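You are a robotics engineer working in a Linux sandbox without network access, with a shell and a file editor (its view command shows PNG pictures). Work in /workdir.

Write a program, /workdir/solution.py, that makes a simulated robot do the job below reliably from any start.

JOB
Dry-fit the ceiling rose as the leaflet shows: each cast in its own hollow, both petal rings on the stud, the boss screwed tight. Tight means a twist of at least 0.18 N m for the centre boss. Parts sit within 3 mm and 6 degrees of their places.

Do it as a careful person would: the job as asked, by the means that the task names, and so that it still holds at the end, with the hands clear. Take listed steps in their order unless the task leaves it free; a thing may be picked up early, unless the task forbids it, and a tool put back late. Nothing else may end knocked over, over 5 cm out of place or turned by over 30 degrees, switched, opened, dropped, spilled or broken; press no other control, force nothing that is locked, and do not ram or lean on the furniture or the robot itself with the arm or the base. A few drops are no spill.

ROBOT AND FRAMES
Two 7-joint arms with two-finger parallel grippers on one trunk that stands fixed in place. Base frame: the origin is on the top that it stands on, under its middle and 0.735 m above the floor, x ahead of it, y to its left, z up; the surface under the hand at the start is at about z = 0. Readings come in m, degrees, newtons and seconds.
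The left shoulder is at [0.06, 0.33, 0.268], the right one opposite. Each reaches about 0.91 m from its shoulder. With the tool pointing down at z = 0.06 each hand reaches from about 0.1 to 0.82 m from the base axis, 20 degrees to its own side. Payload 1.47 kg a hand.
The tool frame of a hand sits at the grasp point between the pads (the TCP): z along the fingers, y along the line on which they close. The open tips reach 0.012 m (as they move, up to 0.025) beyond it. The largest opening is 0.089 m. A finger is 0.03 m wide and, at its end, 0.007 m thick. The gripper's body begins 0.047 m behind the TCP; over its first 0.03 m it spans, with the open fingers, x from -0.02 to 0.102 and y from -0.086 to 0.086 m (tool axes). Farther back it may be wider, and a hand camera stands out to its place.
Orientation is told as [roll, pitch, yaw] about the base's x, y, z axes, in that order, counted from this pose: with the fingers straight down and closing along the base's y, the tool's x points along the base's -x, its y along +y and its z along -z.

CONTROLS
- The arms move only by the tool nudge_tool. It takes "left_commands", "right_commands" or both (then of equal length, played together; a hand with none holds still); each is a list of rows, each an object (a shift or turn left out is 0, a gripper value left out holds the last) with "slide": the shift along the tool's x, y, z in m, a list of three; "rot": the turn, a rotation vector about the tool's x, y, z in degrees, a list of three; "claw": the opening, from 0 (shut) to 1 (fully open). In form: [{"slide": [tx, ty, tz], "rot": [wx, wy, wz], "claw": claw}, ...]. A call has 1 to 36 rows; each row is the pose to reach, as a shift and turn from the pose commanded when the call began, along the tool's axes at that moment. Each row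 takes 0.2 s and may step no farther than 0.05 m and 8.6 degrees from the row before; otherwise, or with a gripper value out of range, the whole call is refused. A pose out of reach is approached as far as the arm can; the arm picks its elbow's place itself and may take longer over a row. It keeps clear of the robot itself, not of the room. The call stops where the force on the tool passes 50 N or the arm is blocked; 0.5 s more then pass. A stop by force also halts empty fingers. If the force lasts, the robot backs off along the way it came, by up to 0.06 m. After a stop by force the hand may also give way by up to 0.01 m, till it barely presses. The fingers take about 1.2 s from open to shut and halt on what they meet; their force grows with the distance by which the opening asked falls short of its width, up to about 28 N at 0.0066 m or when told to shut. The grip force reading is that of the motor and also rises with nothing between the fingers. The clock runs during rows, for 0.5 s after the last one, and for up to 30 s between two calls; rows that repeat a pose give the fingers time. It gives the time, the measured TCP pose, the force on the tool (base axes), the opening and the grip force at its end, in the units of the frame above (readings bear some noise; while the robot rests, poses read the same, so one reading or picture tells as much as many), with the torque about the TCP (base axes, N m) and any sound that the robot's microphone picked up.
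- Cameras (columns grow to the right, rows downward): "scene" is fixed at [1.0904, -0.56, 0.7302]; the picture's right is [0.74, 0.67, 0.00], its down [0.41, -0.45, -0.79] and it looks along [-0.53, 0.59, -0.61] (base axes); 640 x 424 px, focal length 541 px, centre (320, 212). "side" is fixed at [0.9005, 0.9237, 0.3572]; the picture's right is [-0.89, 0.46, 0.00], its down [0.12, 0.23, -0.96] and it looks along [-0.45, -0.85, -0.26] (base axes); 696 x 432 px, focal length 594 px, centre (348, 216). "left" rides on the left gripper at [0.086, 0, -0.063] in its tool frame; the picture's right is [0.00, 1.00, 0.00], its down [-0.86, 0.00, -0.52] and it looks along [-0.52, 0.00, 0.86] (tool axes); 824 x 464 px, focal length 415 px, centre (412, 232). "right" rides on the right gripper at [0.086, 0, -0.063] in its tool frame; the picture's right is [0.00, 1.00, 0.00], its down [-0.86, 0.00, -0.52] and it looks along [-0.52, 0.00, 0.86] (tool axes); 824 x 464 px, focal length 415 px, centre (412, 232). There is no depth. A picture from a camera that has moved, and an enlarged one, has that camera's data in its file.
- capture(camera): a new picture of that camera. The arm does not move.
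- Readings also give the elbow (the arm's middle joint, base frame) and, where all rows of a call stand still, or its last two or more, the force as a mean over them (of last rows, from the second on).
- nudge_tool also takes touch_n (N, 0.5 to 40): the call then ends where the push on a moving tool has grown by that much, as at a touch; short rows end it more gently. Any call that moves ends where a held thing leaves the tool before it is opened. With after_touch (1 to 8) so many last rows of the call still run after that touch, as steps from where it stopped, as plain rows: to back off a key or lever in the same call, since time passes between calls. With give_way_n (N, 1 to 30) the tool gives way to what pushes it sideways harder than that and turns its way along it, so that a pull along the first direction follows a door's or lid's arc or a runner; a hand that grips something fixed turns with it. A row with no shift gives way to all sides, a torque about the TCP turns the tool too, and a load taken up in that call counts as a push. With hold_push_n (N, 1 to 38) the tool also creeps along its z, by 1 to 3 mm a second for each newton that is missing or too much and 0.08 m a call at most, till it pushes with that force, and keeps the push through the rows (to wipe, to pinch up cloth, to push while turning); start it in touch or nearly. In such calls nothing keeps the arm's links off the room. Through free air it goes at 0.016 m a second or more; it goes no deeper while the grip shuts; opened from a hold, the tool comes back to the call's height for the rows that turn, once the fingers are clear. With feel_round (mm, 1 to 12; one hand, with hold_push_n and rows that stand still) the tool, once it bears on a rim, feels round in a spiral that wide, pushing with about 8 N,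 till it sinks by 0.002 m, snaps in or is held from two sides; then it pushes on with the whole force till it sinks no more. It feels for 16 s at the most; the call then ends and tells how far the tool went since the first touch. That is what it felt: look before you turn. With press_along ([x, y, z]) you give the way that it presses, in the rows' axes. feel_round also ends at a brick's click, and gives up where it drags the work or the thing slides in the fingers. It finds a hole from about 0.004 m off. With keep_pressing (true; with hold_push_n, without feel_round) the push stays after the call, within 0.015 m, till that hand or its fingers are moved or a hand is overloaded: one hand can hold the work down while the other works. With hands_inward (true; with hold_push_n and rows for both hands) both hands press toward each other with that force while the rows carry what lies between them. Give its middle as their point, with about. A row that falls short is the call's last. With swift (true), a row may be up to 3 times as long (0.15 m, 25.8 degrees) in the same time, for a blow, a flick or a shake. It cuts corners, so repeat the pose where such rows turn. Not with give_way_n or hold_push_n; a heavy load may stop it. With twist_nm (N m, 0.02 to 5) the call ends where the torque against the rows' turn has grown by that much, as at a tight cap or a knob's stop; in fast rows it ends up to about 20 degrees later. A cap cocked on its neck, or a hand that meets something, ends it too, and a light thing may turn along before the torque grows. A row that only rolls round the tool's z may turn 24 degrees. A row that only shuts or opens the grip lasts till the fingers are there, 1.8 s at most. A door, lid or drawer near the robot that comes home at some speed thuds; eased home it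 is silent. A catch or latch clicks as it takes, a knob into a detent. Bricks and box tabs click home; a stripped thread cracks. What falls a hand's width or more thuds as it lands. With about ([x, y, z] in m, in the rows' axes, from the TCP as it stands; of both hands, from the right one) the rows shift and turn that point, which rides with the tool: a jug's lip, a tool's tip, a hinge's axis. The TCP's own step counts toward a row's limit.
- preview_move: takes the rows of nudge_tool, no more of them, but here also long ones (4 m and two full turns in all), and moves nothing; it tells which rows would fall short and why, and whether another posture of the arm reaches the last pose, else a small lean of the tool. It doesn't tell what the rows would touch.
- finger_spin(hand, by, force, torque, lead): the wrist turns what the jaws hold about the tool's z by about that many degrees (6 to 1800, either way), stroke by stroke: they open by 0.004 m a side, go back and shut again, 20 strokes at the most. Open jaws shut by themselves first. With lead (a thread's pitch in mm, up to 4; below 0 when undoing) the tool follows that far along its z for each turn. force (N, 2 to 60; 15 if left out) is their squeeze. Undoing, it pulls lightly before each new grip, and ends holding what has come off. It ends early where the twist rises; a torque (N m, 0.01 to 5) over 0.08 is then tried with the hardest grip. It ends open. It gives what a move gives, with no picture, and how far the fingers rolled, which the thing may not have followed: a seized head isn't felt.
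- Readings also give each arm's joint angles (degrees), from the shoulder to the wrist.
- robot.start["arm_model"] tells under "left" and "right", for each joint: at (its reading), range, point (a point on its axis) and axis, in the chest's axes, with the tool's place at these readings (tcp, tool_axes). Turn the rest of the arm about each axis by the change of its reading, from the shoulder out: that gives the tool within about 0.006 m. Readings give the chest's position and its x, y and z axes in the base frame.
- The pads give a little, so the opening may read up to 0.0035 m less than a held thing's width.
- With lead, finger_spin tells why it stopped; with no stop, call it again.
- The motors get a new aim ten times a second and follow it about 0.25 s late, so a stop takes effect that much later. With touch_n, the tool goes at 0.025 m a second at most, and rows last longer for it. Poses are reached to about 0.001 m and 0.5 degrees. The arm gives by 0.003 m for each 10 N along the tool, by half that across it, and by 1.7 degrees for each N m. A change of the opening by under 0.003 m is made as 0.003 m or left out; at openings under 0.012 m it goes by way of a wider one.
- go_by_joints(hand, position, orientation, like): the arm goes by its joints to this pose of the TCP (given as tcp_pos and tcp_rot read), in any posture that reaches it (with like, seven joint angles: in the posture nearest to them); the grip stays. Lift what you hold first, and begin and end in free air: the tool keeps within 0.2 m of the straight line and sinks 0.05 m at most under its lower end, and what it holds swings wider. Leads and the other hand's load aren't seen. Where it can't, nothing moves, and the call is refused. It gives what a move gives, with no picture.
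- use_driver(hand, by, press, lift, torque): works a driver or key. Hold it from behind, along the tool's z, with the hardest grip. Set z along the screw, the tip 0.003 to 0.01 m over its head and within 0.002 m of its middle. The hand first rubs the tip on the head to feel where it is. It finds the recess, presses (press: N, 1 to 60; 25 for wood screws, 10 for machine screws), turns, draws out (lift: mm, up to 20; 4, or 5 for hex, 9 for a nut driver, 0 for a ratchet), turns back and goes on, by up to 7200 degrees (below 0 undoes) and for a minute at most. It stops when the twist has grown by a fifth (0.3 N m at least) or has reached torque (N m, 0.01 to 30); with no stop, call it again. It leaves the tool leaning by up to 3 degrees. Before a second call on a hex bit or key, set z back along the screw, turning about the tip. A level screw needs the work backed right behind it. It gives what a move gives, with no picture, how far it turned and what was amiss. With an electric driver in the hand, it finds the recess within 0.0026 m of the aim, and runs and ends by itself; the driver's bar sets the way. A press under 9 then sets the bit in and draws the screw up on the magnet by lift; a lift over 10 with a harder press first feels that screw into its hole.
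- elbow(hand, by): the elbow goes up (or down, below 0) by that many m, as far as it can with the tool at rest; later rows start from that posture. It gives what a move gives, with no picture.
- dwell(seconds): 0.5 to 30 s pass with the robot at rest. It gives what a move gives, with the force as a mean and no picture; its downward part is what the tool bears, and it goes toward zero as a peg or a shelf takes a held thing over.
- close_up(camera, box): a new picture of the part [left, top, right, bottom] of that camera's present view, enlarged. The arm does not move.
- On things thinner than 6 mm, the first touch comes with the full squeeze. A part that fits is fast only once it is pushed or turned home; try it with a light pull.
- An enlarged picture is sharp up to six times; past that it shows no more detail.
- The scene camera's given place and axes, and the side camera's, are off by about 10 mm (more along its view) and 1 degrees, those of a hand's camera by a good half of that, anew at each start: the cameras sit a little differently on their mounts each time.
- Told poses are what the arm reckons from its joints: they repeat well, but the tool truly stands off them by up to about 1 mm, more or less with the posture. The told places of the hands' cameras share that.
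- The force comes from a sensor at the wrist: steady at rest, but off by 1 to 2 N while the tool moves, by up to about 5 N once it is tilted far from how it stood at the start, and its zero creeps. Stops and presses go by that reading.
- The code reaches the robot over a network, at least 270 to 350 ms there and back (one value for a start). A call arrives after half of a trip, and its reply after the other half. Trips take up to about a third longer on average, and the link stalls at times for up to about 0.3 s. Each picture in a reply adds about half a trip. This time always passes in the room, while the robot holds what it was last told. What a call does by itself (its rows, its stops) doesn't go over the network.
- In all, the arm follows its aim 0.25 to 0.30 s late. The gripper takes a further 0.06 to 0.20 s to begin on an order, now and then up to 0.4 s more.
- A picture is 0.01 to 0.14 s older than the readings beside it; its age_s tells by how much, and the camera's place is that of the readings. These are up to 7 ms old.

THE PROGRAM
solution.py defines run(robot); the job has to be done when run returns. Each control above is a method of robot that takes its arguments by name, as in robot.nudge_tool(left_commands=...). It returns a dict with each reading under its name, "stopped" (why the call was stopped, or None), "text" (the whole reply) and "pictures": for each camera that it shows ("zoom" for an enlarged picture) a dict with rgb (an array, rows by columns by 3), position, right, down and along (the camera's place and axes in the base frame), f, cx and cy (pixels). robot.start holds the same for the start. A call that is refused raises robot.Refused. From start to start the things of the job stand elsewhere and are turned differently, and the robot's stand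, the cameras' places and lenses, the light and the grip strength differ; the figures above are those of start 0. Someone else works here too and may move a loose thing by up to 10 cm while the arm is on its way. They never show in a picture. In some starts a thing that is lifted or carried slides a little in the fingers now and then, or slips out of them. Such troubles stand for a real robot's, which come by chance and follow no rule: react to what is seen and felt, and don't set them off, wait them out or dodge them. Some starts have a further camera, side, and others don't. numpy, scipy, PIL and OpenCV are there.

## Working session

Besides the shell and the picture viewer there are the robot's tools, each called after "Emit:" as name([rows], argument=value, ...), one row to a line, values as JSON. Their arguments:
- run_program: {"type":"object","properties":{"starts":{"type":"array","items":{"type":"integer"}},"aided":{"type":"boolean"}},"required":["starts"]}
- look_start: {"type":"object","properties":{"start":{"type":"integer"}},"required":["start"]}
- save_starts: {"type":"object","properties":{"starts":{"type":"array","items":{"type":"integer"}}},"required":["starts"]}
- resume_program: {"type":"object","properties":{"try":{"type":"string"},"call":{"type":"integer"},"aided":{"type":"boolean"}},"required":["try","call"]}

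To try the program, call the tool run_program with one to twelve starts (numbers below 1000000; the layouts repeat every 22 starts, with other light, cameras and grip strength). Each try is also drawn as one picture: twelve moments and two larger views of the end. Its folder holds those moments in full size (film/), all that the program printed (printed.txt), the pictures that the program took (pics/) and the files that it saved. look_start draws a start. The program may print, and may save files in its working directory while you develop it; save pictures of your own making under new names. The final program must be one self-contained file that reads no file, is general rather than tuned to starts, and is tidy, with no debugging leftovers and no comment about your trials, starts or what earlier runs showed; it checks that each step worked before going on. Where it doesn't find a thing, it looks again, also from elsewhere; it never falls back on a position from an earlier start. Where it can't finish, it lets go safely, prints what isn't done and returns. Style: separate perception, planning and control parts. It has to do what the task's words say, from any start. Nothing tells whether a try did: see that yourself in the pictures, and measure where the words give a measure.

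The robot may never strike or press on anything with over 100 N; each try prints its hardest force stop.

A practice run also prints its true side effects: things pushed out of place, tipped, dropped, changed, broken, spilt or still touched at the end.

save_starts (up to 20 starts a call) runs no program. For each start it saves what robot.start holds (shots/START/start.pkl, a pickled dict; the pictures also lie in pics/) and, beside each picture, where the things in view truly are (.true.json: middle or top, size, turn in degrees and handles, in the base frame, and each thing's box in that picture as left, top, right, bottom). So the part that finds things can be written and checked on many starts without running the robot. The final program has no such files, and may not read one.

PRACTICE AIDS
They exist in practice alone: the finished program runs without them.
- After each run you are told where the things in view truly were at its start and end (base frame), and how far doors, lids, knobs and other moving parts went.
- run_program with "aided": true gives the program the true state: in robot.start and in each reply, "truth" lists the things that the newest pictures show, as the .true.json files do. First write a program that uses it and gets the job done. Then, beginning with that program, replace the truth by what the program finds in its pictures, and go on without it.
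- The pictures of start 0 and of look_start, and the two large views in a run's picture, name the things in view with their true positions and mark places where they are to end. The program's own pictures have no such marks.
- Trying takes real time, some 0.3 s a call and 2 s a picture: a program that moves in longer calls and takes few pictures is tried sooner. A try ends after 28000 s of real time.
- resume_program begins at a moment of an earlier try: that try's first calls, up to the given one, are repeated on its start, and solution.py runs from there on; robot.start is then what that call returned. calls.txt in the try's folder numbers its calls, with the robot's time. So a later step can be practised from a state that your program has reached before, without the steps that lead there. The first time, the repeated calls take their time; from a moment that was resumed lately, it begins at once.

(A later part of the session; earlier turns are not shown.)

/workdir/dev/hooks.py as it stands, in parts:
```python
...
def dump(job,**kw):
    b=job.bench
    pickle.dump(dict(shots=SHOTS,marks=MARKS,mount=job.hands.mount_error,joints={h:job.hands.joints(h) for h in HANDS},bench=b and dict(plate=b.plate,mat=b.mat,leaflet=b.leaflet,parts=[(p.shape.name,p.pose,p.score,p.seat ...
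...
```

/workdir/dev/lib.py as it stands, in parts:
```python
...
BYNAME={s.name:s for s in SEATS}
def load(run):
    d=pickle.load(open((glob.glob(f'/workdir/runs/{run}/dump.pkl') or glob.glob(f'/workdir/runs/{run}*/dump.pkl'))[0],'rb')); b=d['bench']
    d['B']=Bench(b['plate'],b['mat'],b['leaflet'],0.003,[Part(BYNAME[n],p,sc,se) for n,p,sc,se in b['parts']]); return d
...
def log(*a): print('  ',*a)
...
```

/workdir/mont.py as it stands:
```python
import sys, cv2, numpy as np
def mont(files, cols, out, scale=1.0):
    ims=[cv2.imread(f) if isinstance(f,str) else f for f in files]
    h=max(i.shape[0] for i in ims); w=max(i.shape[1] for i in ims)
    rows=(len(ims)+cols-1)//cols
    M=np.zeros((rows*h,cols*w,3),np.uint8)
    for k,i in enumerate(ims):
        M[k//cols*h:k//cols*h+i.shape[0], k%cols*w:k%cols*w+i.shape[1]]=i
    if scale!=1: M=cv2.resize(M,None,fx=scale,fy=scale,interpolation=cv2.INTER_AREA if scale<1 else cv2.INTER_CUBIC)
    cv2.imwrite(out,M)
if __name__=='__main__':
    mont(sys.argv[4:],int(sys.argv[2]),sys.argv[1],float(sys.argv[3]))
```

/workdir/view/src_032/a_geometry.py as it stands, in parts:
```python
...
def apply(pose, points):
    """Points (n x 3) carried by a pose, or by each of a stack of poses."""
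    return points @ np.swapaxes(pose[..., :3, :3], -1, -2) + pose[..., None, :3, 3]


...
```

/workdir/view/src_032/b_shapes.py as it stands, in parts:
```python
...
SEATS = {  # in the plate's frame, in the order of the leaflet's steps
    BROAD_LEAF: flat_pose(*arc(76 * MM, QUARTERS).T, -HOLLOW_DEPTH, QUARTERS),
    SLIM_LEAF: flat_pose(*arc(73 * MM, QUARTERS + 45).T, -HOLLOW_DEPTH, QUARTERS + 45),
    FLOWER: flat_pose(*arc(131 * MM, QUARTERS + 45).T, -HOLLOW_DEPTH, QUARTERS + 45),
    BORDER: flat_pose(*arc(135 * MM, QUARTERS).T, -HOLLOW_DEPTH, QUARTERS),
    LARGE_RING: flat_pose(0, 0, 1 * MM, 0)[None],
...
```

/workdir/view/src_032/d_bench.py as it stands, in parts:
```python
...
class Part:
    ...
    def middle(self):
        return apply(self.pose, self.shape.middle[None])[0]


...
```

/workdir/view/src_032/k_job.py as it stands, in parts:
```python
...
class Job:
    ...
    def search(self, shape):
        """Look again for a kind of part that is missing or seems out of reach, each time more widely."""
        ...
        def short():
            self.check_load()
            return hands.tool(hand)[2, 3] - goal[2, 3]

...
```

```bash
cd /workdir && cat > dev/t63.py <<'E'
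exec(open('/workdir/dev/lib.py').read())
d=load('033_start44')
for k,s in enumerate(d['shots']):
    T=s.get('truth')
    if k>=83 and T:
        for t in T:
            if np.linalg.norm(np.array(t['centre'][:2])-(0.49,-0.086))<0.01: print(k,t)
print(d['B'].plate)
E
python dev/t63.py | cut -c1-330; cat src/e_parts.py | sed -n 1,460p
```

```text
85 {'name': 'beaded border cast', 'centre': [0.49, -0.085, 0.066], 'size': [0.036, 0.153, 0.02], 'yaw': -91.0, 'tilt': 0, 'foot_top_z': [0.056, 0.076]}
86 {'name': 'beaded border cast', 'centre': [0.492, -0.086, 0.033], 'size': [0.036, 0.153, 0.02], 'yaw': -89.0, 'tilt': 5, 'foot_top_z': [0.019, 0.048]}
87 {'name': 'beaded border cast', 'centre': [0.492, -0.086, 0.033], 'size': [0.036, 0.153, 0.02], 'yaw': -89.0, 'tilt': 5, 'foot_top_z': [0.019, 0.048]}
88 {'name': 'beaded border cast', 'centre': [0.492, -0.086, 0.033], 'size': [0.036, 0.153, 0.02], 'yaw': -89.0, 'tilt': 5, 'foot_top_z': [0.019, 0.048]}
89 {'name': 'beaded border cast', 'centre': [0.492, -0.086, 0.033], 'size': [0.036, 0.153, 0.02], 'yaw': -89.0, 'tilt': 5, 'foot_top_z': [0.019, 0.048]}
90 {'name': 'beaded border cast', 'centre': [0.492, -0.086, 0.033], 'size': [0.036, 0.153, 0.02], 'yaw': -89.0, 'tilt': 5, 'foot_top_z': [0.019, 0.048]}
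91 {'name': 'beaded border cast', 'centre': [0.492, -0.086, 0.033], 'size': [0.036, 0.153, 0.02], 'yaw': -89.0, 'tilt': 5, 'foot_top_z': [0.019, 0.048]}
92 {'name': 'beaded border cast', 'centre': [0.492, -0.086, 0.033], 'size': [0.036, 0.153, 0.02], 'yaw': -89.0, 'tilt': 5, 'foot_top_z': [0.019, 0.048]}
93 {'name': 'beaded border cast', 'centre': [0.492, -0.086, 0.033], 'size': [0.036, 0.153, 0.02], 'yaw': -89.0, 'tilt': 5, 'foot_top_z': [0.019, 0.048]}
94 {'name': 'beaded border cast', 'centre': [0.492, -0.086, 0.033], 'size': [0.036, 0.153, 0.02], 'yaw': -89.0, 'tilt': 5, 'foot_top_z': [0.019, 0.048]}
95 {'name': 'beaded border cast', 'centre': [0.492, -0.086, 0.033], 'size': [0.036, 0.153, 0.02], 'yaw': -89.0, 'tilt': 5, 'foot_top_z': [0.019, 0.048]}
96 {'name': 'beaded border cast', 'centre': [0.492, -0.086, 0.033], 'size': [0.036, 0.153, 0.02], 'yaw': -89.0, 'tilt': 5, 'foot_top_z': [0.019, 0.048]}
97 {'name': 'beaded border cast', 'centre': [0.492, -0.086, 0.033], 'size': [0.036, 0.153, 0.02], 'yaw': -89.0, 'tilt': 5, 'foot_top_z': [0.019, 0.048]}
98 {'name': 'beaded border cast', 'centre': [0.492, -0.086, 0.033], 'size': [0.036, 0.153, 0.02], 'yaw': -89.0, 'tilt': 5, 'foot_top_z': [0.019, 0.048]}
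99 {'name': 'beaded border cast', 'centre': [0.492, -0.086, 0.033], 'size': [0.036, 0.153, 0.02], 'yaw': -89.0, 'tilt': 5, 'foot_top_z': [0.019, 0.048]}
100 {'name': 'beaded border cast', 'centre': [0.492, -0.086, 0.033], 'size': [0.036, 0.153, 0.02], 'yaw': -89.0, 'tilt': 5, 'foot_top_z': [0.019, 0.048]}
101 {'name': 'beaded border cast', 'centre': [0.492, -0.086, 0.033], 'size': [0.036, 0.153, 0.02], 'yaw': -89.0, 'tilt': 5, 'foot_top_z': [0.019, 0.048]}
102 {'name': 'beaded border cast', 'centre': [0.492, -0.086, 0.033], 'size': [0.036, 0.153, 0.02], 'yaw': -89.0, 'tilt': 5, 'foot_top_z': [0.019, 0.048]}
103 {'name': 'beaded border cast', 'centre': [0.492, -0.086, 0.033], 'size': [0.036, 0.153, 0.02], 'yaw': -89.0, 'tilt': 5, 'foot_top_z': [0.019, 0.048]}
104 {'name': 'beaded border cast', 'centre': [0.492, -0.086, 0.033], 'size': [0.036, 0.153, 0.02], 'yaw': -89.0, 'tilt': 5, 'foot_top_z': [0.019, 0.048]}
105 {'name': 'beaded border cast', 'centre': [0.492, -0.086, 0.033], 'size': [0.036, 0.153, 0.02], 'yaw': -89.0, 'tilt': 5, 'foot_top_z': [0.019, 0.048]}
106 {'name': 'beaded border cast', 'centre': [0.492, -0.086, 0.033], 'size': [0.036, 0.153, 0.02], 'yaw': -89.0, 'tilt': 5, 'foot_top_z': [0.019, 0.048]}
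107 {'name': 'beaded border cast', 'centre': [0.492, -0.086, 0.033], 'size': [0.036, 0.153, 0.02], 'yaw': -89.0, 'tilt': 5, 'foot_top_z': [0.019, 0.048]}
108 {'name': 'beaded border cast', 'centre': [0.492, -0.086, 0.033], 'size': [0.036, 0.153, 0.02], 'yaw': -89.0, 'tilt': 5, 'foot_top_z': [0.019, 0.048]}
109 {'name': 'beaded border cast', 'centre': [0.492, -0.086, 0.033], 'size': [0.036, 0.153, 0.02], 'yaw': -89.0, 'tilt': 5, 'foot_top_z': [0.019, 0.048]}
110 {'name': 'beaded border cast', 'centre': [0.492, -0.086, 0.033], 'size': [0.036, 0.153, 0.02], 'yaw': -89.0, 'tilt': 5, 'foot_top_z': [0.019, 0.048]}
111 {'name': 'beaded border cast', 'centre': [0.492, -0.086, 0.033], 'size': [0.036, 0.153, 0.02], 'yaw': -89.0, 'tilt': 5, 'foot_top_z': [0.019, 0.048]}
112 {'name': 'beaded border cast', 'centre': [0.491, -0.086, 0.033], 'size': [0.036, 0.153, 0.02], 'yaw': -89.0, 'tilt': 5, 'foot_top_z': [0.019, 0.048]}
113 {'name': 'beaded border cast', 'centre': [0.491, -0.086, 0.033], 'size': [0.036, 0.153, 0.02], 'yaw': -89.0, 'tilt': 5, 'foot_top_z': [0.019, 0.048]}
114 {'name': 'beaded border cast', 'centre': [0.491, -0.086, 0.033], 'size': [0.036, 0.153, 0.02], 'yaw': -89.0, 'tilt': 5, 'foot_top_z': [0.019, 0.048]}
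115 {'name': 'beaded border cast', 'centre': [0.491, -0.086, 0.033], 'size': [0.036, 0.153, 0.02], 'yaw': -89.0, 'tilt': 5, 'foot_top_z': [0.019, 0.048]}
[[ 1.     -0.0073  0.      0.4899]
 [ 0.0073  1.      0.      0.0404]
 [ 0.      0.      1.      0.026 ]
 [ 0.      0.      0.      1.    ]]


# ======================================================================================
# Perception: the loose and the seated parts
# ======================================================================================

FALLEN_ROLLS = {FLOWER: [[90], [160]], LARGE_RING: [[170]], SMALL_RING: [[170]], BOSS: [[90]]}


@dataclass
class Spot:
    """A white patch in a picture, and about where its middle lies."""
    view: View
    outline: np.ndarray
    pixel: np.ndarray
    place: np.ndarray
    sharpness: float

    def __post_init__(self):
        self.area = cv2.contourArea(self.outline)
        self.corner = self.outline.min(0) - 12
        self.mask = np.zeros((self.outline.max(0) + 12 - self.corner)[::-1], np.float32)
        cv2.fillPoly(self.mask, [self.outline - self.corner], 1)

    def holds(self, pixels):
        where = (pixels - self.corner).reshape(-1, pixels.shape[-2], 2).astype(np.float32)
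        return cv2.remap(self.mask, where, None, cv2.INTER_LINEAR).reshape(pixels.shape[:-1])

    def is_whole(self):
        return self.view.shows(self.view.on_level(self.outline, self.place[2])).all()

    def looks_like_plaster(self):
        around = cv2.dilate(self.mask, np.ones((21, 21))) - cv2.dilate(self.mask, np.ones((7, 7)))
        inside, outside = (self.view.colours(np.argwhere(mask)[None, ::1 + int(mask.sum()) // 500, ::-1] + self.corner)[0]
                           for mask in (self.mask, around))
        red, _, blue = np.median(inside, 0)
        return 0.55 * red < blue < 1.3 * red and np.median(inside.min(1)) > 1.15 * np.median(outside.min(1))


def behind_leaflet(bench, eye, point):
    return leaflet_distance(bench, np.linspace(point, eye, 80)).min() < 3 * MM


def white_spots(view, bench):
    """Patches of a part's size that are whiter than what is round them, at any brightness."""
    white = np.log(tinted(view.levels[0], None) + 12)
    slope = np.hypot(*np.gradient(cv2.GaussianBlur(white, (0, 0), 1)))
    spots = []
    for level in np.arange(3.7, 5.5, 0.12):
        for outline in cv2.findContours((white > level).astype(np.uint8), cv2.RETR_LIST, cv2.CHAIN_APPROX_NONE)[0]:
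            if len(outline) < 40 or cv2.contourArea(outline, oriented=True) > -100:
                continue
            moments, outline = cv2.moments(outline), outline[:, 0]
            pixel = np.array([moments["m10"], moments["m01"]]) / moments["m00"]
            place = view.on_level(pixel, bench.ground(view.on_level(pixel, PLATE_TOP)) + 12 * MM)
            area = moments["m00"] * (view.project(place)[1] / view.f) ** 2
            sharpness = np.percentile(slope[outline[:, 1], outline[:, 0]], 25)
            if 250e-6 < area < 5500e-6 and sharpness > 0.02:
                spots.append(Spot(view, outline, pixel, place, sharpness))
    kept = []
    for spot in sorted(spots, key=lambda spot: (not view.frames(spot.outline).all(), -spot.sharpness * np.sqrt(spot.area))):
        if (not any(other.holds(spot.outline[::5]).max() + spot.holds(other.outline[::5]).max() for other in kept)
                and bench.over_mat(spot.place, 0.25) and spot.looks_like_plaster()
                and not behind_leaflet(bench, view.eye, spot.place)):
            kept.append(spot)
    return kept


def shown_skin(shape, rotations, to_eye):
    """The areas of a part's skin that face the eye, and how brightly they are lit from above."""
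    normals = shape.skin_normals @ np.swapaxes(rotations, -1, -2)
    return (normals @ to_eye).clip(0), (0.15 + 1.4 * unit(normals)[..., 2]).clip(0, 1)


def overlap(spot, shape, poses):
    """How well a part in these poses accounts for a spot: its lit side in it, and nothing left over."""
    areas, light = shown_skin(shape, poses[..., :3, :3], -spot.view.rays(spot.pixel))
    pixels, depth = spot.view.project(apply(poses, shape.skin))
    inside = spot.holds(pixels) * areas
    filled = np.sum(inside * (spot.view.f / depth) ** 2, -1) / spot.area
    return np.sum(inside * light, -1) / np.sum(areas * light, -1) * np.minimum(filled, 1)


def resting_poses(spot, shape, bench):
    """Groups of poses in which a part would make this spot: seated, standing, tipped or fallen over."""
    def under_spot(rotations, ground):
        weights = np.prod(shown_skin(shape, rotations, -spot.view.rays(spot.pixel)), 0)
        bright = np.sum(shape.skin @ np.swapaxes(rotations, 1, 2) * weights[..., None], 1) / weights.sum(1)[:, None]
        heights = ground - shape.lowest(rotations) + bright[:, 2]
        return make_pose(spot.view.on_level(np.tile(spot.pixel, (len(heights), 1)), heights) - bright, rotations)

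    yaws = turn(EZ, np.arange(0, 360, 10))
    standing, ground = yaws[:1] if shape.is_round else yaws, bench.ground(spot.place)
    yield under_spot(standing, ground)
    for rolls in FALLEN_ROLLS.get(shape, [[90, -90], [130, -130], [179]]):
        yield under_spot(np.vstack([yaws @ turn(EX, roll) for roll in rolls]), ground)
    if shape in (BROAD_LEAF, SLIM_LEAF):
        yield under_spot(yaws @ turn(EY, -90), ground)
    local = apply(inverse(bench.mat), spot.place[None])[0, :2]
    for axis in np.flatnonzero(np.abs(np.abs(local) - MAT_SIZE / 2) < 0.7 * shape.radius):
        edge = np.cross(EZ, bench.mat[:3, axis] * np.sign(local[axis]))
        yield under_spot(np.vstack([turn(edge, tilt) @ standing for tilt in (10, 22, 34)]), 0)
    if bench.over_plate(spot.place, shape.radius):
        yield bench.plate @ SEATS[shape]
        yield under_spot(turn(EX, 2) @ standing, ground - HOLLOW_DEPTH / 2)


def attitude_gap(shape, poses, pose):
    """By how many degrees poses are turned from a pose; round parts may spin freely."""
    axes = [2] if shape.is_round else [0, 2]
    return np.max([angle_between(poses[..., :3, axis], pose[:3, axis]) for axis in axes], 0)


def odds_of(pose):
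    """Parts mostly stand level."""
    return np.interp(tilt_of(pose), [0, 0.5, 45, 60, 180], [1, 0.94, 0.94, 0.9, 0.85])


def face_agrees(part, views):
    """1, or less if the pictures show relief where the part's flat bottom would be, or none on its top."""
    bottom = part.shape.skin[part.shape.skin[:, 2] == 0]
    upright = part.pose[2, 2] > 0
    face = apply(part.pose, (part.shape.skin[:len(bottom)] if upright else bottom)[:, None] + at_height(circle(1.2 * MM, 4), 0))
    grain = []
    for view in views:
        if angle_between(part.pose[:3, 2] * (1 if upright else -1), view.eye - part.middle) < 55:
            white = np.log(tinted(view.colours(view.project(face)[0]), None) + 12)
            grain.extend(np.ptp(white, axis=1)[view.shows(face[:, 0])])
    if len(grain) < 20:
        return 1
    return np.interp(np.median(grain), *(([0.03, 0.06], [0.55, 1]) if upright else ([0.04, 0.1], [1, 0.6])))


def flutes_agree(pose, views):
    """How much of the grain on the boss runs along its flutes, if it has this pose; 0.5 by chance."""
    flank = apply(pose, BOSS_FLANK)
    normals = unit(np.cross(np.roll(flank, -1, 1) - np.roll(flank, 1, 1), np.gradient(flank, axis=0)))
    across = along = 1e-9
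    for view in views:
        white = np.log(tinted(view.colours(view.project(flank)[0]), None) + 12)
        facing = ((angle_between(normals, view.eye - flank) < 60) & view.shows(flank))[1:-1]
        across += np.sum(np.abs(np.roll(white, 1, 1) + np.roll(white, -1, 1) - 2 * white)[1:-1] * facing)
        along += np.sum(np.abs(np.diff(white, 2, axis=0)) * facing)
    return across / (across + along)


def turn_to_petals(part, view):
    """A round part's pose with its x axis along a petal."""
    shape, angles = part.shape, np.arange(0, 360, 2.5)
    rings = apply(part.pose, np.array([at_height(arc(radius, angles), z) for radius, z in shape.petal_rings]))
    white = np.log(tinted(view.colours(view.project(rings)[0]), None) + 12)
    wave = np.sum((white - white.mean()) * view.shows(rings) * np.exp(1j * shape.petals * np.radians(angles)))
    return part.pose @ make_pose(rotation=turn(EZ, np.degrees(np.angle(wave)) / shape.petals))


def witnesses(bench, views, place, count=3):
    """The views that show a place best: from near, from above and from different sides."""
    ring = place + at_height(circle(0.02, 6), 0)
    views = [view for view in views if view.shows(ring).mean() > 0.6 and not behind_leaflet(bench, view.eye, place)]
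    to_eye = np.reshape([view.eye - place for view in views], (-1, 3))
    merit = unit(to_eye)[:, 2] ** 2 * [view.f for view in views] / np.linalg.norm(to_eye, axis=1)
    chosen = []
    while len(chosen) < min(count, len(views)):
        chosen.append(merit.argmax())
        merit *= (0.1 + angle_between(to_eye, to_eye[chosen[-1]]) / 25).clip(0, 1)
        merit[chosen] = 0
    return [views[k] for k in chosen]


def fit_leaning(bench, shape, start, views, others, in_front):
    """A part that does not stand level, as the views show it. It has to rest on something,
    and unless it has fallen over it needs an edge, the plate or another part to lean on."""
    fit = fit_shape(shape, start, views, 4 * MM, (5, 5, 1.5, 8, 8, 10), in_front=in_front)
    corners, middle = apply(fit.pose, shape.corners), apply(fit.pose, shape.middle[None])[0]
    on_plate = bench.over_plate(corners).any()
    on_parts = any(box_distance(apply(inverse(fit.pose) @ other.pose, other.shape.shell), shape.low, shape.high).min() < 2 * MM
                   for other in others)
    height = np.min(corners[:, 2] - bench.ground(corners, -2 * MM))
    rise = np.clip(height, -HOLLOW_DEPTH * on_plate, 0.03 * on_parts) - height
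    if abs(rise) > 0.3 * MM:
        sight = middle - views[0].eye
        fit = fit_shape(shape, shifted(fit.pose, rise * sight / sight[2]), views, 2 * MM, (3, 3, 0.1, 1, 1, 3), in_front=in_front)
    bottom = apply(fit.pose, shape.points[shape.points[:, 2] == 0])
    under = bench.ground(bottom, 2 * MM)
    on_edge = np.any((under > max(bottom[:, 2].min(), 0) + 2 * MM) & (np.abs(bottom[:, 2] - under) < 3 * MM))
    return Part(shape, fit.pose, fit.score * (1 if on_plate or on_parts or on_edge or tilt_of(fit.pose) > 75 else 0.7))


def refit_boss(bench, part, views):
    """In outline the boss is all but a ball. So try every way for it to rest, and judge by its flutes too."""
< truncated lines 226-239 >
..., fit.score, pose))
    merit, score, pose = max(found, key=lambda option: option[0])
    return Part(BOSS, pose, min(score, merit / 0.5), sighting=views[0])


def refit(bench, part, views):
    """The part as these views show it, near its pose so far. One that stands level stays so,
    and one that seemed to lean a little may turn out to be level."""
    shape, tilt = part.shape, tilt_of(part.pose)
    if shape is BOSS:
        return refit_boss(bench, part, views)
    around = [other for other in bench.others(part)
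              if 0.01 < np.linalg.norm(other.middle - part.middle) < other.shape.radius + 0.05]
    near = [other for other in around if other.pose[2, 3] > part.pose[2, 3] - 12 * MM]
    levels = np.array([0, MAT_TOP, PLATE_TOP, PLATE_TOP + SEATS[shape][0, 2, 3]])
    level = levels[np.abs(levels - part.pose[2, 3]).argmin()]
    found = []
    for slide in shape.slides:
        if tilt < 12:
            fit = fit_shape(shape, levelled(part.pose @ slide, level), views, 4 * MM, (5, 5, 0.1, 0.1, 0.1, 10), in_front=near)
            found.append(Part(shape, levelled(fit.pose, level), fit.score))
        if tilt > 0.5:
            found.append(fit_leaning(bench, shape, part.pose @ slide, views, around, near))
    best = max(found, key=lambda option: option.score * odds_of(option.pose) ** 2)
    best.score *= face_agrees(best, views)
    best.sighting = views[0]
    if shape.petals and tilt_of(best.pose) < 45:
        best.pose = turn_to_petals(best, views[0])
    return best


def identify(spot, bench, views):
    """The part that a spot most likely is, or None."""
    guesses = []
    for shape in SEATS:
        for poses in resting_poses(spot, shape, bench):
            merit = overlap(spot, shape, poses) * odds_of(poses)
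            for _ in range(1 if shape is BOSS else 4):
                guesses.append(Part(shape, poses[merit.argmax()], merit.max()))
                merit[attitude_gap(shape, poses, guesses[-1].pose) < 40] = 0
    guesses.sort(key=lambda guess: -guess.score)
    views = [spot.view] + [view for view in witnesses(bench, views, spot.place) if view is not spot.view][:2]
    found = [refit(replace(bench, parts=bench.seated()), guess, views) for guess in guesses[:10] if guess.score > max(0.4, 0.8 * guesses[0].score)]
    for part in found:
        part.score *= odds_of(part.pose) * np.sqrt(overlap(spot, part.shape, part.pose))
    return max(found, key=lambda part: part.score, default=None)


def share_explained(spot, part):
    """The share of a spot that a part covers."""
    areas, _ = shown_skin(part.shape, part.pose[:3, :3], -spot.view.rays(spot.pixel))
    pixels, depth = spot.view.project(apply(part.pose, part.shape.skin))
    return np.sum(spot.holds(pixels) * areas * (spot.view.f / depth) ** 2) / spot.area


def misfit(part, poses):
    """How far a part's foot lies at most from where it would in each of these poses."""
    shape = part.shape
    if shape.is_round:
        lean = np.radians(attitude_gap(shape, poses, part.pose)) * shape.high[0]
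        return np.hypot(np.linalg.norm(poses[..., :3, 3] - part.pose[:3, 3], axis=-1), lean)
    foot = shape.corners[shape.corners[:, 2] == 0]
    return np.linalg.norm(apply(poses, foot) - apply(part.pose, foot), axis=-1).max(-1)


def seat_of(part, plate):
    """The seat that a part is in, or None."""
    misses = misfit(part, plate @ SEATS[part.shape])
    return int(misses.argmin()) if misses.min() < 2.5 * MM else None


def unexplained(bench, spots):
    """The spots that no trusted part accounts for, first those that are likeliest to be parts."""
    parts = bench.trusted()
    spots = [spot for spot in spots if sum(share_explained(spot, part) for part in parts) < 0.5]
    return sorted(spots, key=lambda spot: -spot.sharpness * (1 if bench.over_mat(spot.place, 0.05) else 0.5))


def notice_parts(bench, views):
    """Add to the bench the parts that the views show and that it lacks, or has elsewhere.
    Return all white spots, also those that are cut off."""
    spots = [spot for view in views for spot in white_spots(view, bench)]
    spots.sort(key=lambda spot: np.linalg.norm(spot.view.eye - spot.place) / unit(spot.view.eye - spot.place)[2] ** 2)
    for spot in filter(Spot.is_whole, spots):
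        shares = {part: share_explained(spot, part) for part in bench.parts
                  if np.linalg.norm(part.middle - spot.place) < part.shape.radius + 0.1}
        rivals = [part for part, share in shares.items() if share > 0.15]
        explained = sum(shares.values()) > 0.7
        doubtful = any(part.score < 0.65 and part.sighting in views for part in rivals)
        if any(part.seat is not None for part in rivals) or (explained and not doubtful):
            continue
        best = identify(spot, bench, views)
        if best and best.score > max([0.4] + [part.score if explained else 0.6 for part in rivals]):
            bench.parts = [part for part in bench.parts if part not in rivals] + [best]
            seat = seat_of(best, bench.plate)
            best.seat = seat if seat in bench.free_seats(best.shape) else None
    return spots


def sight_plate(bench, view, in_front=()):
    """The plate as a close view shows it, so that the camera's small errors drop out."""
    fit = fit_shape(PLATE, bench.plate, [view], 3 * MM, (3, 3, 1, 0.2, 0.2, 1),
                    in_front=[*in_front, *bench.loose()], riders=bench.seated())
    log('plate fit %.2f %.0f' % (fit.score, fit.count))
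    return fit.pose if fit.score > 0.4 and fit.count > 15 else None


def sight_held(held, view, slack=(1.5, 0.5, 0.15, 0.7, 0.7, 3)):
    """A part's pose in the tool's frame, near its pose so far."""
    starts = view.tool @ flat_pose(0, 0, 0, [0] if held.shape.is_round else [0, -1.2, 1.2]) @ held.pose
    fits = [fit_shape(InShade(held.shape), start, [view], 2 * MM, slack, view.tool[:3, :3]) for start in starts]
    best = max(fits, key=lambda fit: fit.score)
    return Part(held.shape, inverse(view.tool) @ best.pose, best.score)


def tied_to_plate(bench, views, in_front=()):
    """Those of the views that show the plate, with their poses corrected by where they show it."""
    plates = [(view, plate) for view in views if (plate := sight_plate(bench, view, in_front)) is not None]
    for view, plate in plates:
        view.pose = bench.plate @ inverse(plate) @ view.pose
    return [view for view, _ in plates]


def sits_home(bench, part, views, in_shade=False):
    """Whether views that are tied to the plate bear out that a part is in its seat."""
    above = [other for other in bench.seated() if other.pose[2, 3] > part.pose[2, 3] + MM]
    shape = InShade(part.shape) if in_shade else part.shape
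    fit = fit_shape(shape, part.pose, views, 3 * MM, (3, 3, 0.3, 0.3, 0.3, 5), in_front=above)
    log('HOME' if in_shade else 'REVIEW', part.shape.name, part.seat, part in bench.parts, tw(part.pose, fit.pose), 'sc %.2f n %.0f misfit %.1f' % (fit.score, fit.count, 1000 * misfit(Part(part.shape, fit.pose), part.pose)))
    least_score, most_misfit = (0.48, 2.2 * MM) if in_shade else (0.4, 2.8 * MM)
    score = fit.score * (1 if in_shade else face_agrees(part, views) ** 2)
    return score > least_score and misfit(Part(part.shape, fit.pose), part.pose) < most_misfit


def white_on_plate(bench, view):
    """The pixels that have the colour of the seated parts rather than that of the plate."""
    plaster, plate = (np.median(view.colours(view.project(points)[0][None])[0], 0) for points in (
        np.array([part.middle for part in bench.seated()]), apply(bench.plate, 0.97 * PLATE_RIM.points)))
    here, plaster_warmth, plate_warmth = (np.log((colour[..., 0] + 12) / (colour[..., 2] + 12))
                                          for colour in (view.levels[0], plaster, plate))
    bright = tinted(view.levels[0], None) > 0.55 * plaster.min()
    return bright & (np.abs(here - plaster_warmth) < 0.4 * (plaster_warmth - plate_warmth))


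def white_on_mat(bench, view):
    """The pixels on the mat that are much whiter than what is mostly round them."""
    white = tinted(view.levels[0], None).clip(0, 255).astype(np.uint8)
    ground = view.on_level(np.indices(view.size).T, MAT_TOP)
    return (white > 1.6 * cv2.medianBlur(white, 151)) & bench.over_mat(ground) & ~bench.over_plate(ground, 0.01)


def surplus_white(bench, view, white):
    """For each pixel: 1 where it is white though no known part is there, 0 where one is, -1 where it is not white."""
    known = np.zeros(white.shape, np.uint8)
    for part in bench.parts:
        for ring in part.shape.slices if view.frames(view.project(part.middle)[0], -100) else ():
            cv2.fillPoly(known, [np.round(view.project(apply(part.pose, ring))[0]).astype(np.int32)], 1)
    return np.where(white, 1.0 - cv2.dilate(known, np.ones((3, 3))), -1).astype(np.float32)


def skyline(bench, place, cell=2 * MM, half=0.26):
    """A function that tells the height of the ground, with its hollows and the known parts, under points round a place."""
    corner, count = place - half, int(2 * half / cell)
    heights = bench.ground(corner + cell * np.stack(np.mgrid[:count, :count, :1], -1)[:, :, 0]).astype(np.float32)
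    rings = [apply(bench.plate @ seat, shape.slices[0]) for shape in SEATS for seat in SEATS[shape] if not on_stud(shape)]
    rings += [apply(part.pose, ring) for part in bench.parts for ring in part.shape.slices]
    for ring in sorted(rings, key=lambda ring: ring[0, 2]):
        cv2.fillPoly(heights, [np.round((ring - corner)[:, 1::-1] / cell).astype(np.int32)], ring[0, 2])

    def height_under(points):
        cells = np.round((points - corner) / cell).astype(int).clip(0, count - 1)
        return heights[cells[..., 0], cells[..., 1]]

    return height_under


def breed_poses(shape, roll, seeds, merit_of, height_under):
    """Poses that are rolled about so far and rest on what is under them, the best first.
    They are bred for merit, and for lying low, from random ones that touch a seed."""
    random, count = np.random.default_rng(0), 1500
    rotations = turn(EZ, random.uniform(0, 360, count)) @ turn(EX, random.normal(roll, 12, count))
    anchors = rotations @ (random.choice(shape.skin, count) - shape.middle)[..., None]
    middles = random.choice(seeds, count) - anchors[..., 0]
    for spread in np.array([4, 3, 2.5, 2, 1.5, 1, 0.7, 0]) * MM:
        poses = make_pose(middles - rotations @ shape.middle, rotations)
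        skin = apply(poses, shape.skin)
        poses[:, 2, 3] += np.max(height_under(skin) - skin[..., 2], 1)
        middles = apply(poses, shape.middle[None])[:, 0]
        merit = merit_of(poses) - 10 * middles[:, 2] - (np.abs(tilt_of(poses) - abs(roll)) > 35)
        best = np.argsort(-merit)[:count // 10]
        middles = np.repeat(middles[best], 10, 0) + random.normal(0, spread, (count, 3))
        jolts = Rotation.from_rotvec(random.normal(0, spread / shape.radius, (count, 3)))
        rotations = jolts.as_matrix() @ np.repeat(rotations[best], 10, 0)
    return poses[best]


def find_stray(bench, views, place):
    """A part of the kind now due that is missing and lies round a place, among or on known ones
    so that its white runs into theirs; or None."""
    shape, on_plate = bench.next_shape(), bench.over_plate(place)
    if not (shape and bench.lacks(shape) and views) or (on_plate and not bench.seated()):
        return None
    white_in, height_under = white_on_plate if on_plate else white_on_mat, skyline(bench, place)
    surpluses = [surplus_white(bench, view, white_in(bench, view)) for view in views]

    def near(points, distance):
        return np.linalg.norm((points - place)[..., :2], axis=-1) < distance

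    def evidence(points):
        return [cv2.remap(surplus, view.project(points)[0].astype(np.float32), None, cv2.INTER_LINEAR)
                for view, surplus in zip(views, surpluses)]

    def merit_of(poses):
        """The share of the part that shows on surplus white, less twice the lit share that shows on no white."""
        shares = []
        for view, values in zip(views, evidence(apply(poses, shape.skin))):
            areas, light = shown_skin(shape, poses[:, :3, :3], unit(view.eye - np.median(seeds, 0)))
            shares.append(np.average(np.where(values > 0, values, 2 * light * values), 1, areas))
        return np.where(near(poses[:, :3, 3], 0.175), np.mean(shares, 0), -2)

    seeds = place + np.random.default_rng(0).uniform((-0.17, -0.17, 0), (0.17, 0.17, 0.03), (100, 1000, 3))
    seeds[..., 2] += bench.ground(seeds) - place[2]
    seeds = seeds[(np.min(evidence(seeds), 0) > -0.5) & (np.max(evidence(seeds), 0) > 0.5) & near(seeds, 0.17)]
    log('STRAY seeds', len(seeds))
    found = []
    for roll in () if len(seeds) < 10 else [0, 90] if shape is BOSS else [0, 30, -30, 90, -90, 170]:
        guesses = breed_poses(shape, roll, seeds, merit_of, height_under)
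        rival = guesses[misfit(Part(shape, guesses[0]), guesses) > 5 * MM][:1]
        found += [refit(bench, Part(shape, guess), views) for guess in (guesses[0], *rival)]
        log('STRAY guess', Part(shape, guesses[0]).middle, '%.0f %.2f' % (tilt_of(guesses[0]), merit_of(guesses[:1])[0]), found[-1].middle, 'tilt %.0f yaw %.0f sc %.2f merit %.2f' % (tilt_of(found[-1].pose), yaw_of(found[-1].pose), found[-1].score, merit_of(found[-1].pose[None])[0]))
    found = [part for part in found if part.score > 0.42 and merit_of(part.pose[None])[0] > 0.08]
    return max(found, key=lambda part: part.score * odds_of(part.pose), default=None)


def review_plate(bench, views, stud_is_sure):
    """From views of the whole plate, learn where it is, which seats are filled and what else lies on it."""
    if not any(sight_plate(bench, view) is not None for view in views):
        if fits := [fit for view in views if (fit := find_plate(view, bench.plate, 0.15))]:
            bench.move_plate(max(fits, key=lambda fit: fit.score).pose)
    views = tied_to_plate(bench, views)
    if not views:
        raise Hitch("the plate is not to be seen")
    bench.parts = [part for part in bench.parts if part.seat is not None or not bench.over_plate(part.middle)]
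    if shape := bench.next_shape():
        guesses = [Part(shape, bench.seat_pose(shape, seat), seat=seat) for seat in bench.free_seats(shape)]
        bench.parts += [part for part in guesses if sits_home(bench, part, views)]
    if stray := find_stray(bench, views, bench.plate[:3, 3]):
        bench.parts.append(stray)
    for part in sorted(bench.seated(), key=lambda part: -part.pose[2, 3]):
        covered = stray and np.linalg.norm(stray.middle - part.middle) < stray.shape.radius + 0.015
        if covered or (on_stud(part.shape) and stud_is_sure):
            continue
        if not sits_home(bench, part, views):
            bench.parts.remove(part)
        elif on_stud(part.shape):
            stud_is_sure = True  # the parts under this one hold it up
    notice_parts(bench, views)
```

```bash
cd /workdir && cat > dev/t64.py <<'E'
# for each placement in aided runs: DOWN short, FELT, HOME stats and the truth after release
exec(open('/workdir/dev/lib.py').read())
import re,os
rows=[]
for f in sorted(glob.glob('/workdir/runs/%s/log.txt'%sys.argv[1])):
    run=f.split('/')[-2]
    if not os.path.exists(f[:-7]+'dump.pkl'): continue
    d=pickle.load(open(f[:-7]+'dump.pkl','rb')); L=open(f).read().split('\n'); short=[]; view=None
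    for i,l in enumerate(L):
        if 'HOVER held' in l: short=[]
        if m:=re.search(r'(DOWN|FELT) short (\S+)',l): short.append(float(m[2]))
        if m:=re.search(r' view (\d+) ',l): view=int(m[1])
        if (m:=re.search(r'HOME (broad leaf|slim leaf|flower|beaded border) (\d) False (.*)',l)) and short:
            T=d['shots'][view].get('truth')
            if not T: continue
            S=BYNAME[m[1]]; c=apply(d['bench']['plate']@SEATS[S][int(m[2])],S.middle[None])[0]
            t=min(T,key=lambda t:np.linalg.norm(np.array(t['centre'])-c))
            rows.append((run,view,m[1],int(m[2]),short,t['centre'][2],t['tilt'],m[3]))
pickle.dump(rows,open('/workdir/view/placements.pkl','wb'))
for n in ('broad leaf','slim leaf','flower','beaded border'):
    R=[r for r in rows if r[2]==n]; good=[r for r in R if r[5]<0.0315 and r[6]<1]
    s=np.array([r[4][-1] for r in good]); print(n,len(R),'good',len(good),'short pct',np.percentile(s,[0,5,25,50,75,90,95,100]),'felt',sum(len(r[4])>1 for r in R))
    for r in R:
        if r not in good: print('   ',r)
E
python dev/t64.py '0[23]*'
```

```text
broad leaf 124 good 123 short pct [-1.  -0.4 -0.1  0.1  0.4  0.7  0.9  4.4] felt 91
    ('031_start34', 43, 'broad leaf', 0, [-0.4, -0.1, 4.2, -0.1, 4.8, 4.3, 3.5, 2.7, 0.0, 0.4, 0.0, 0.1, 0.4, -0.1, -0.1, 1.9, 1.2, -0.9, 8.2, -0.4], 0.035, 6, '[ 1.1 -0.   0.   0.   0.   0.1] sc 0.53 n 62 misfit 1.2')
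slim leaf 115 good 115 short pct [-1.  -0.4 -0.1  0.1  0.3  0.7  0.9  4.4] felt 77
flower 103 good 103 short pct [-1.   -0.49 -0.3   0.    0.3   0.68  1.81  4.4 ] felt 63
beaded border 97 good 96 short pct [-1.    -0.725 -0.3    0.1    0.325  0.5    1.325  4.4  ] felt 65
    ('033_start44', 86, 'beaded border', 3, [1.1], 0.033, 5, '[ 0.8 -0.7 -0.   0.1 -0.2  0.5] sc 0.79 n 147 misfit 1.5')
```

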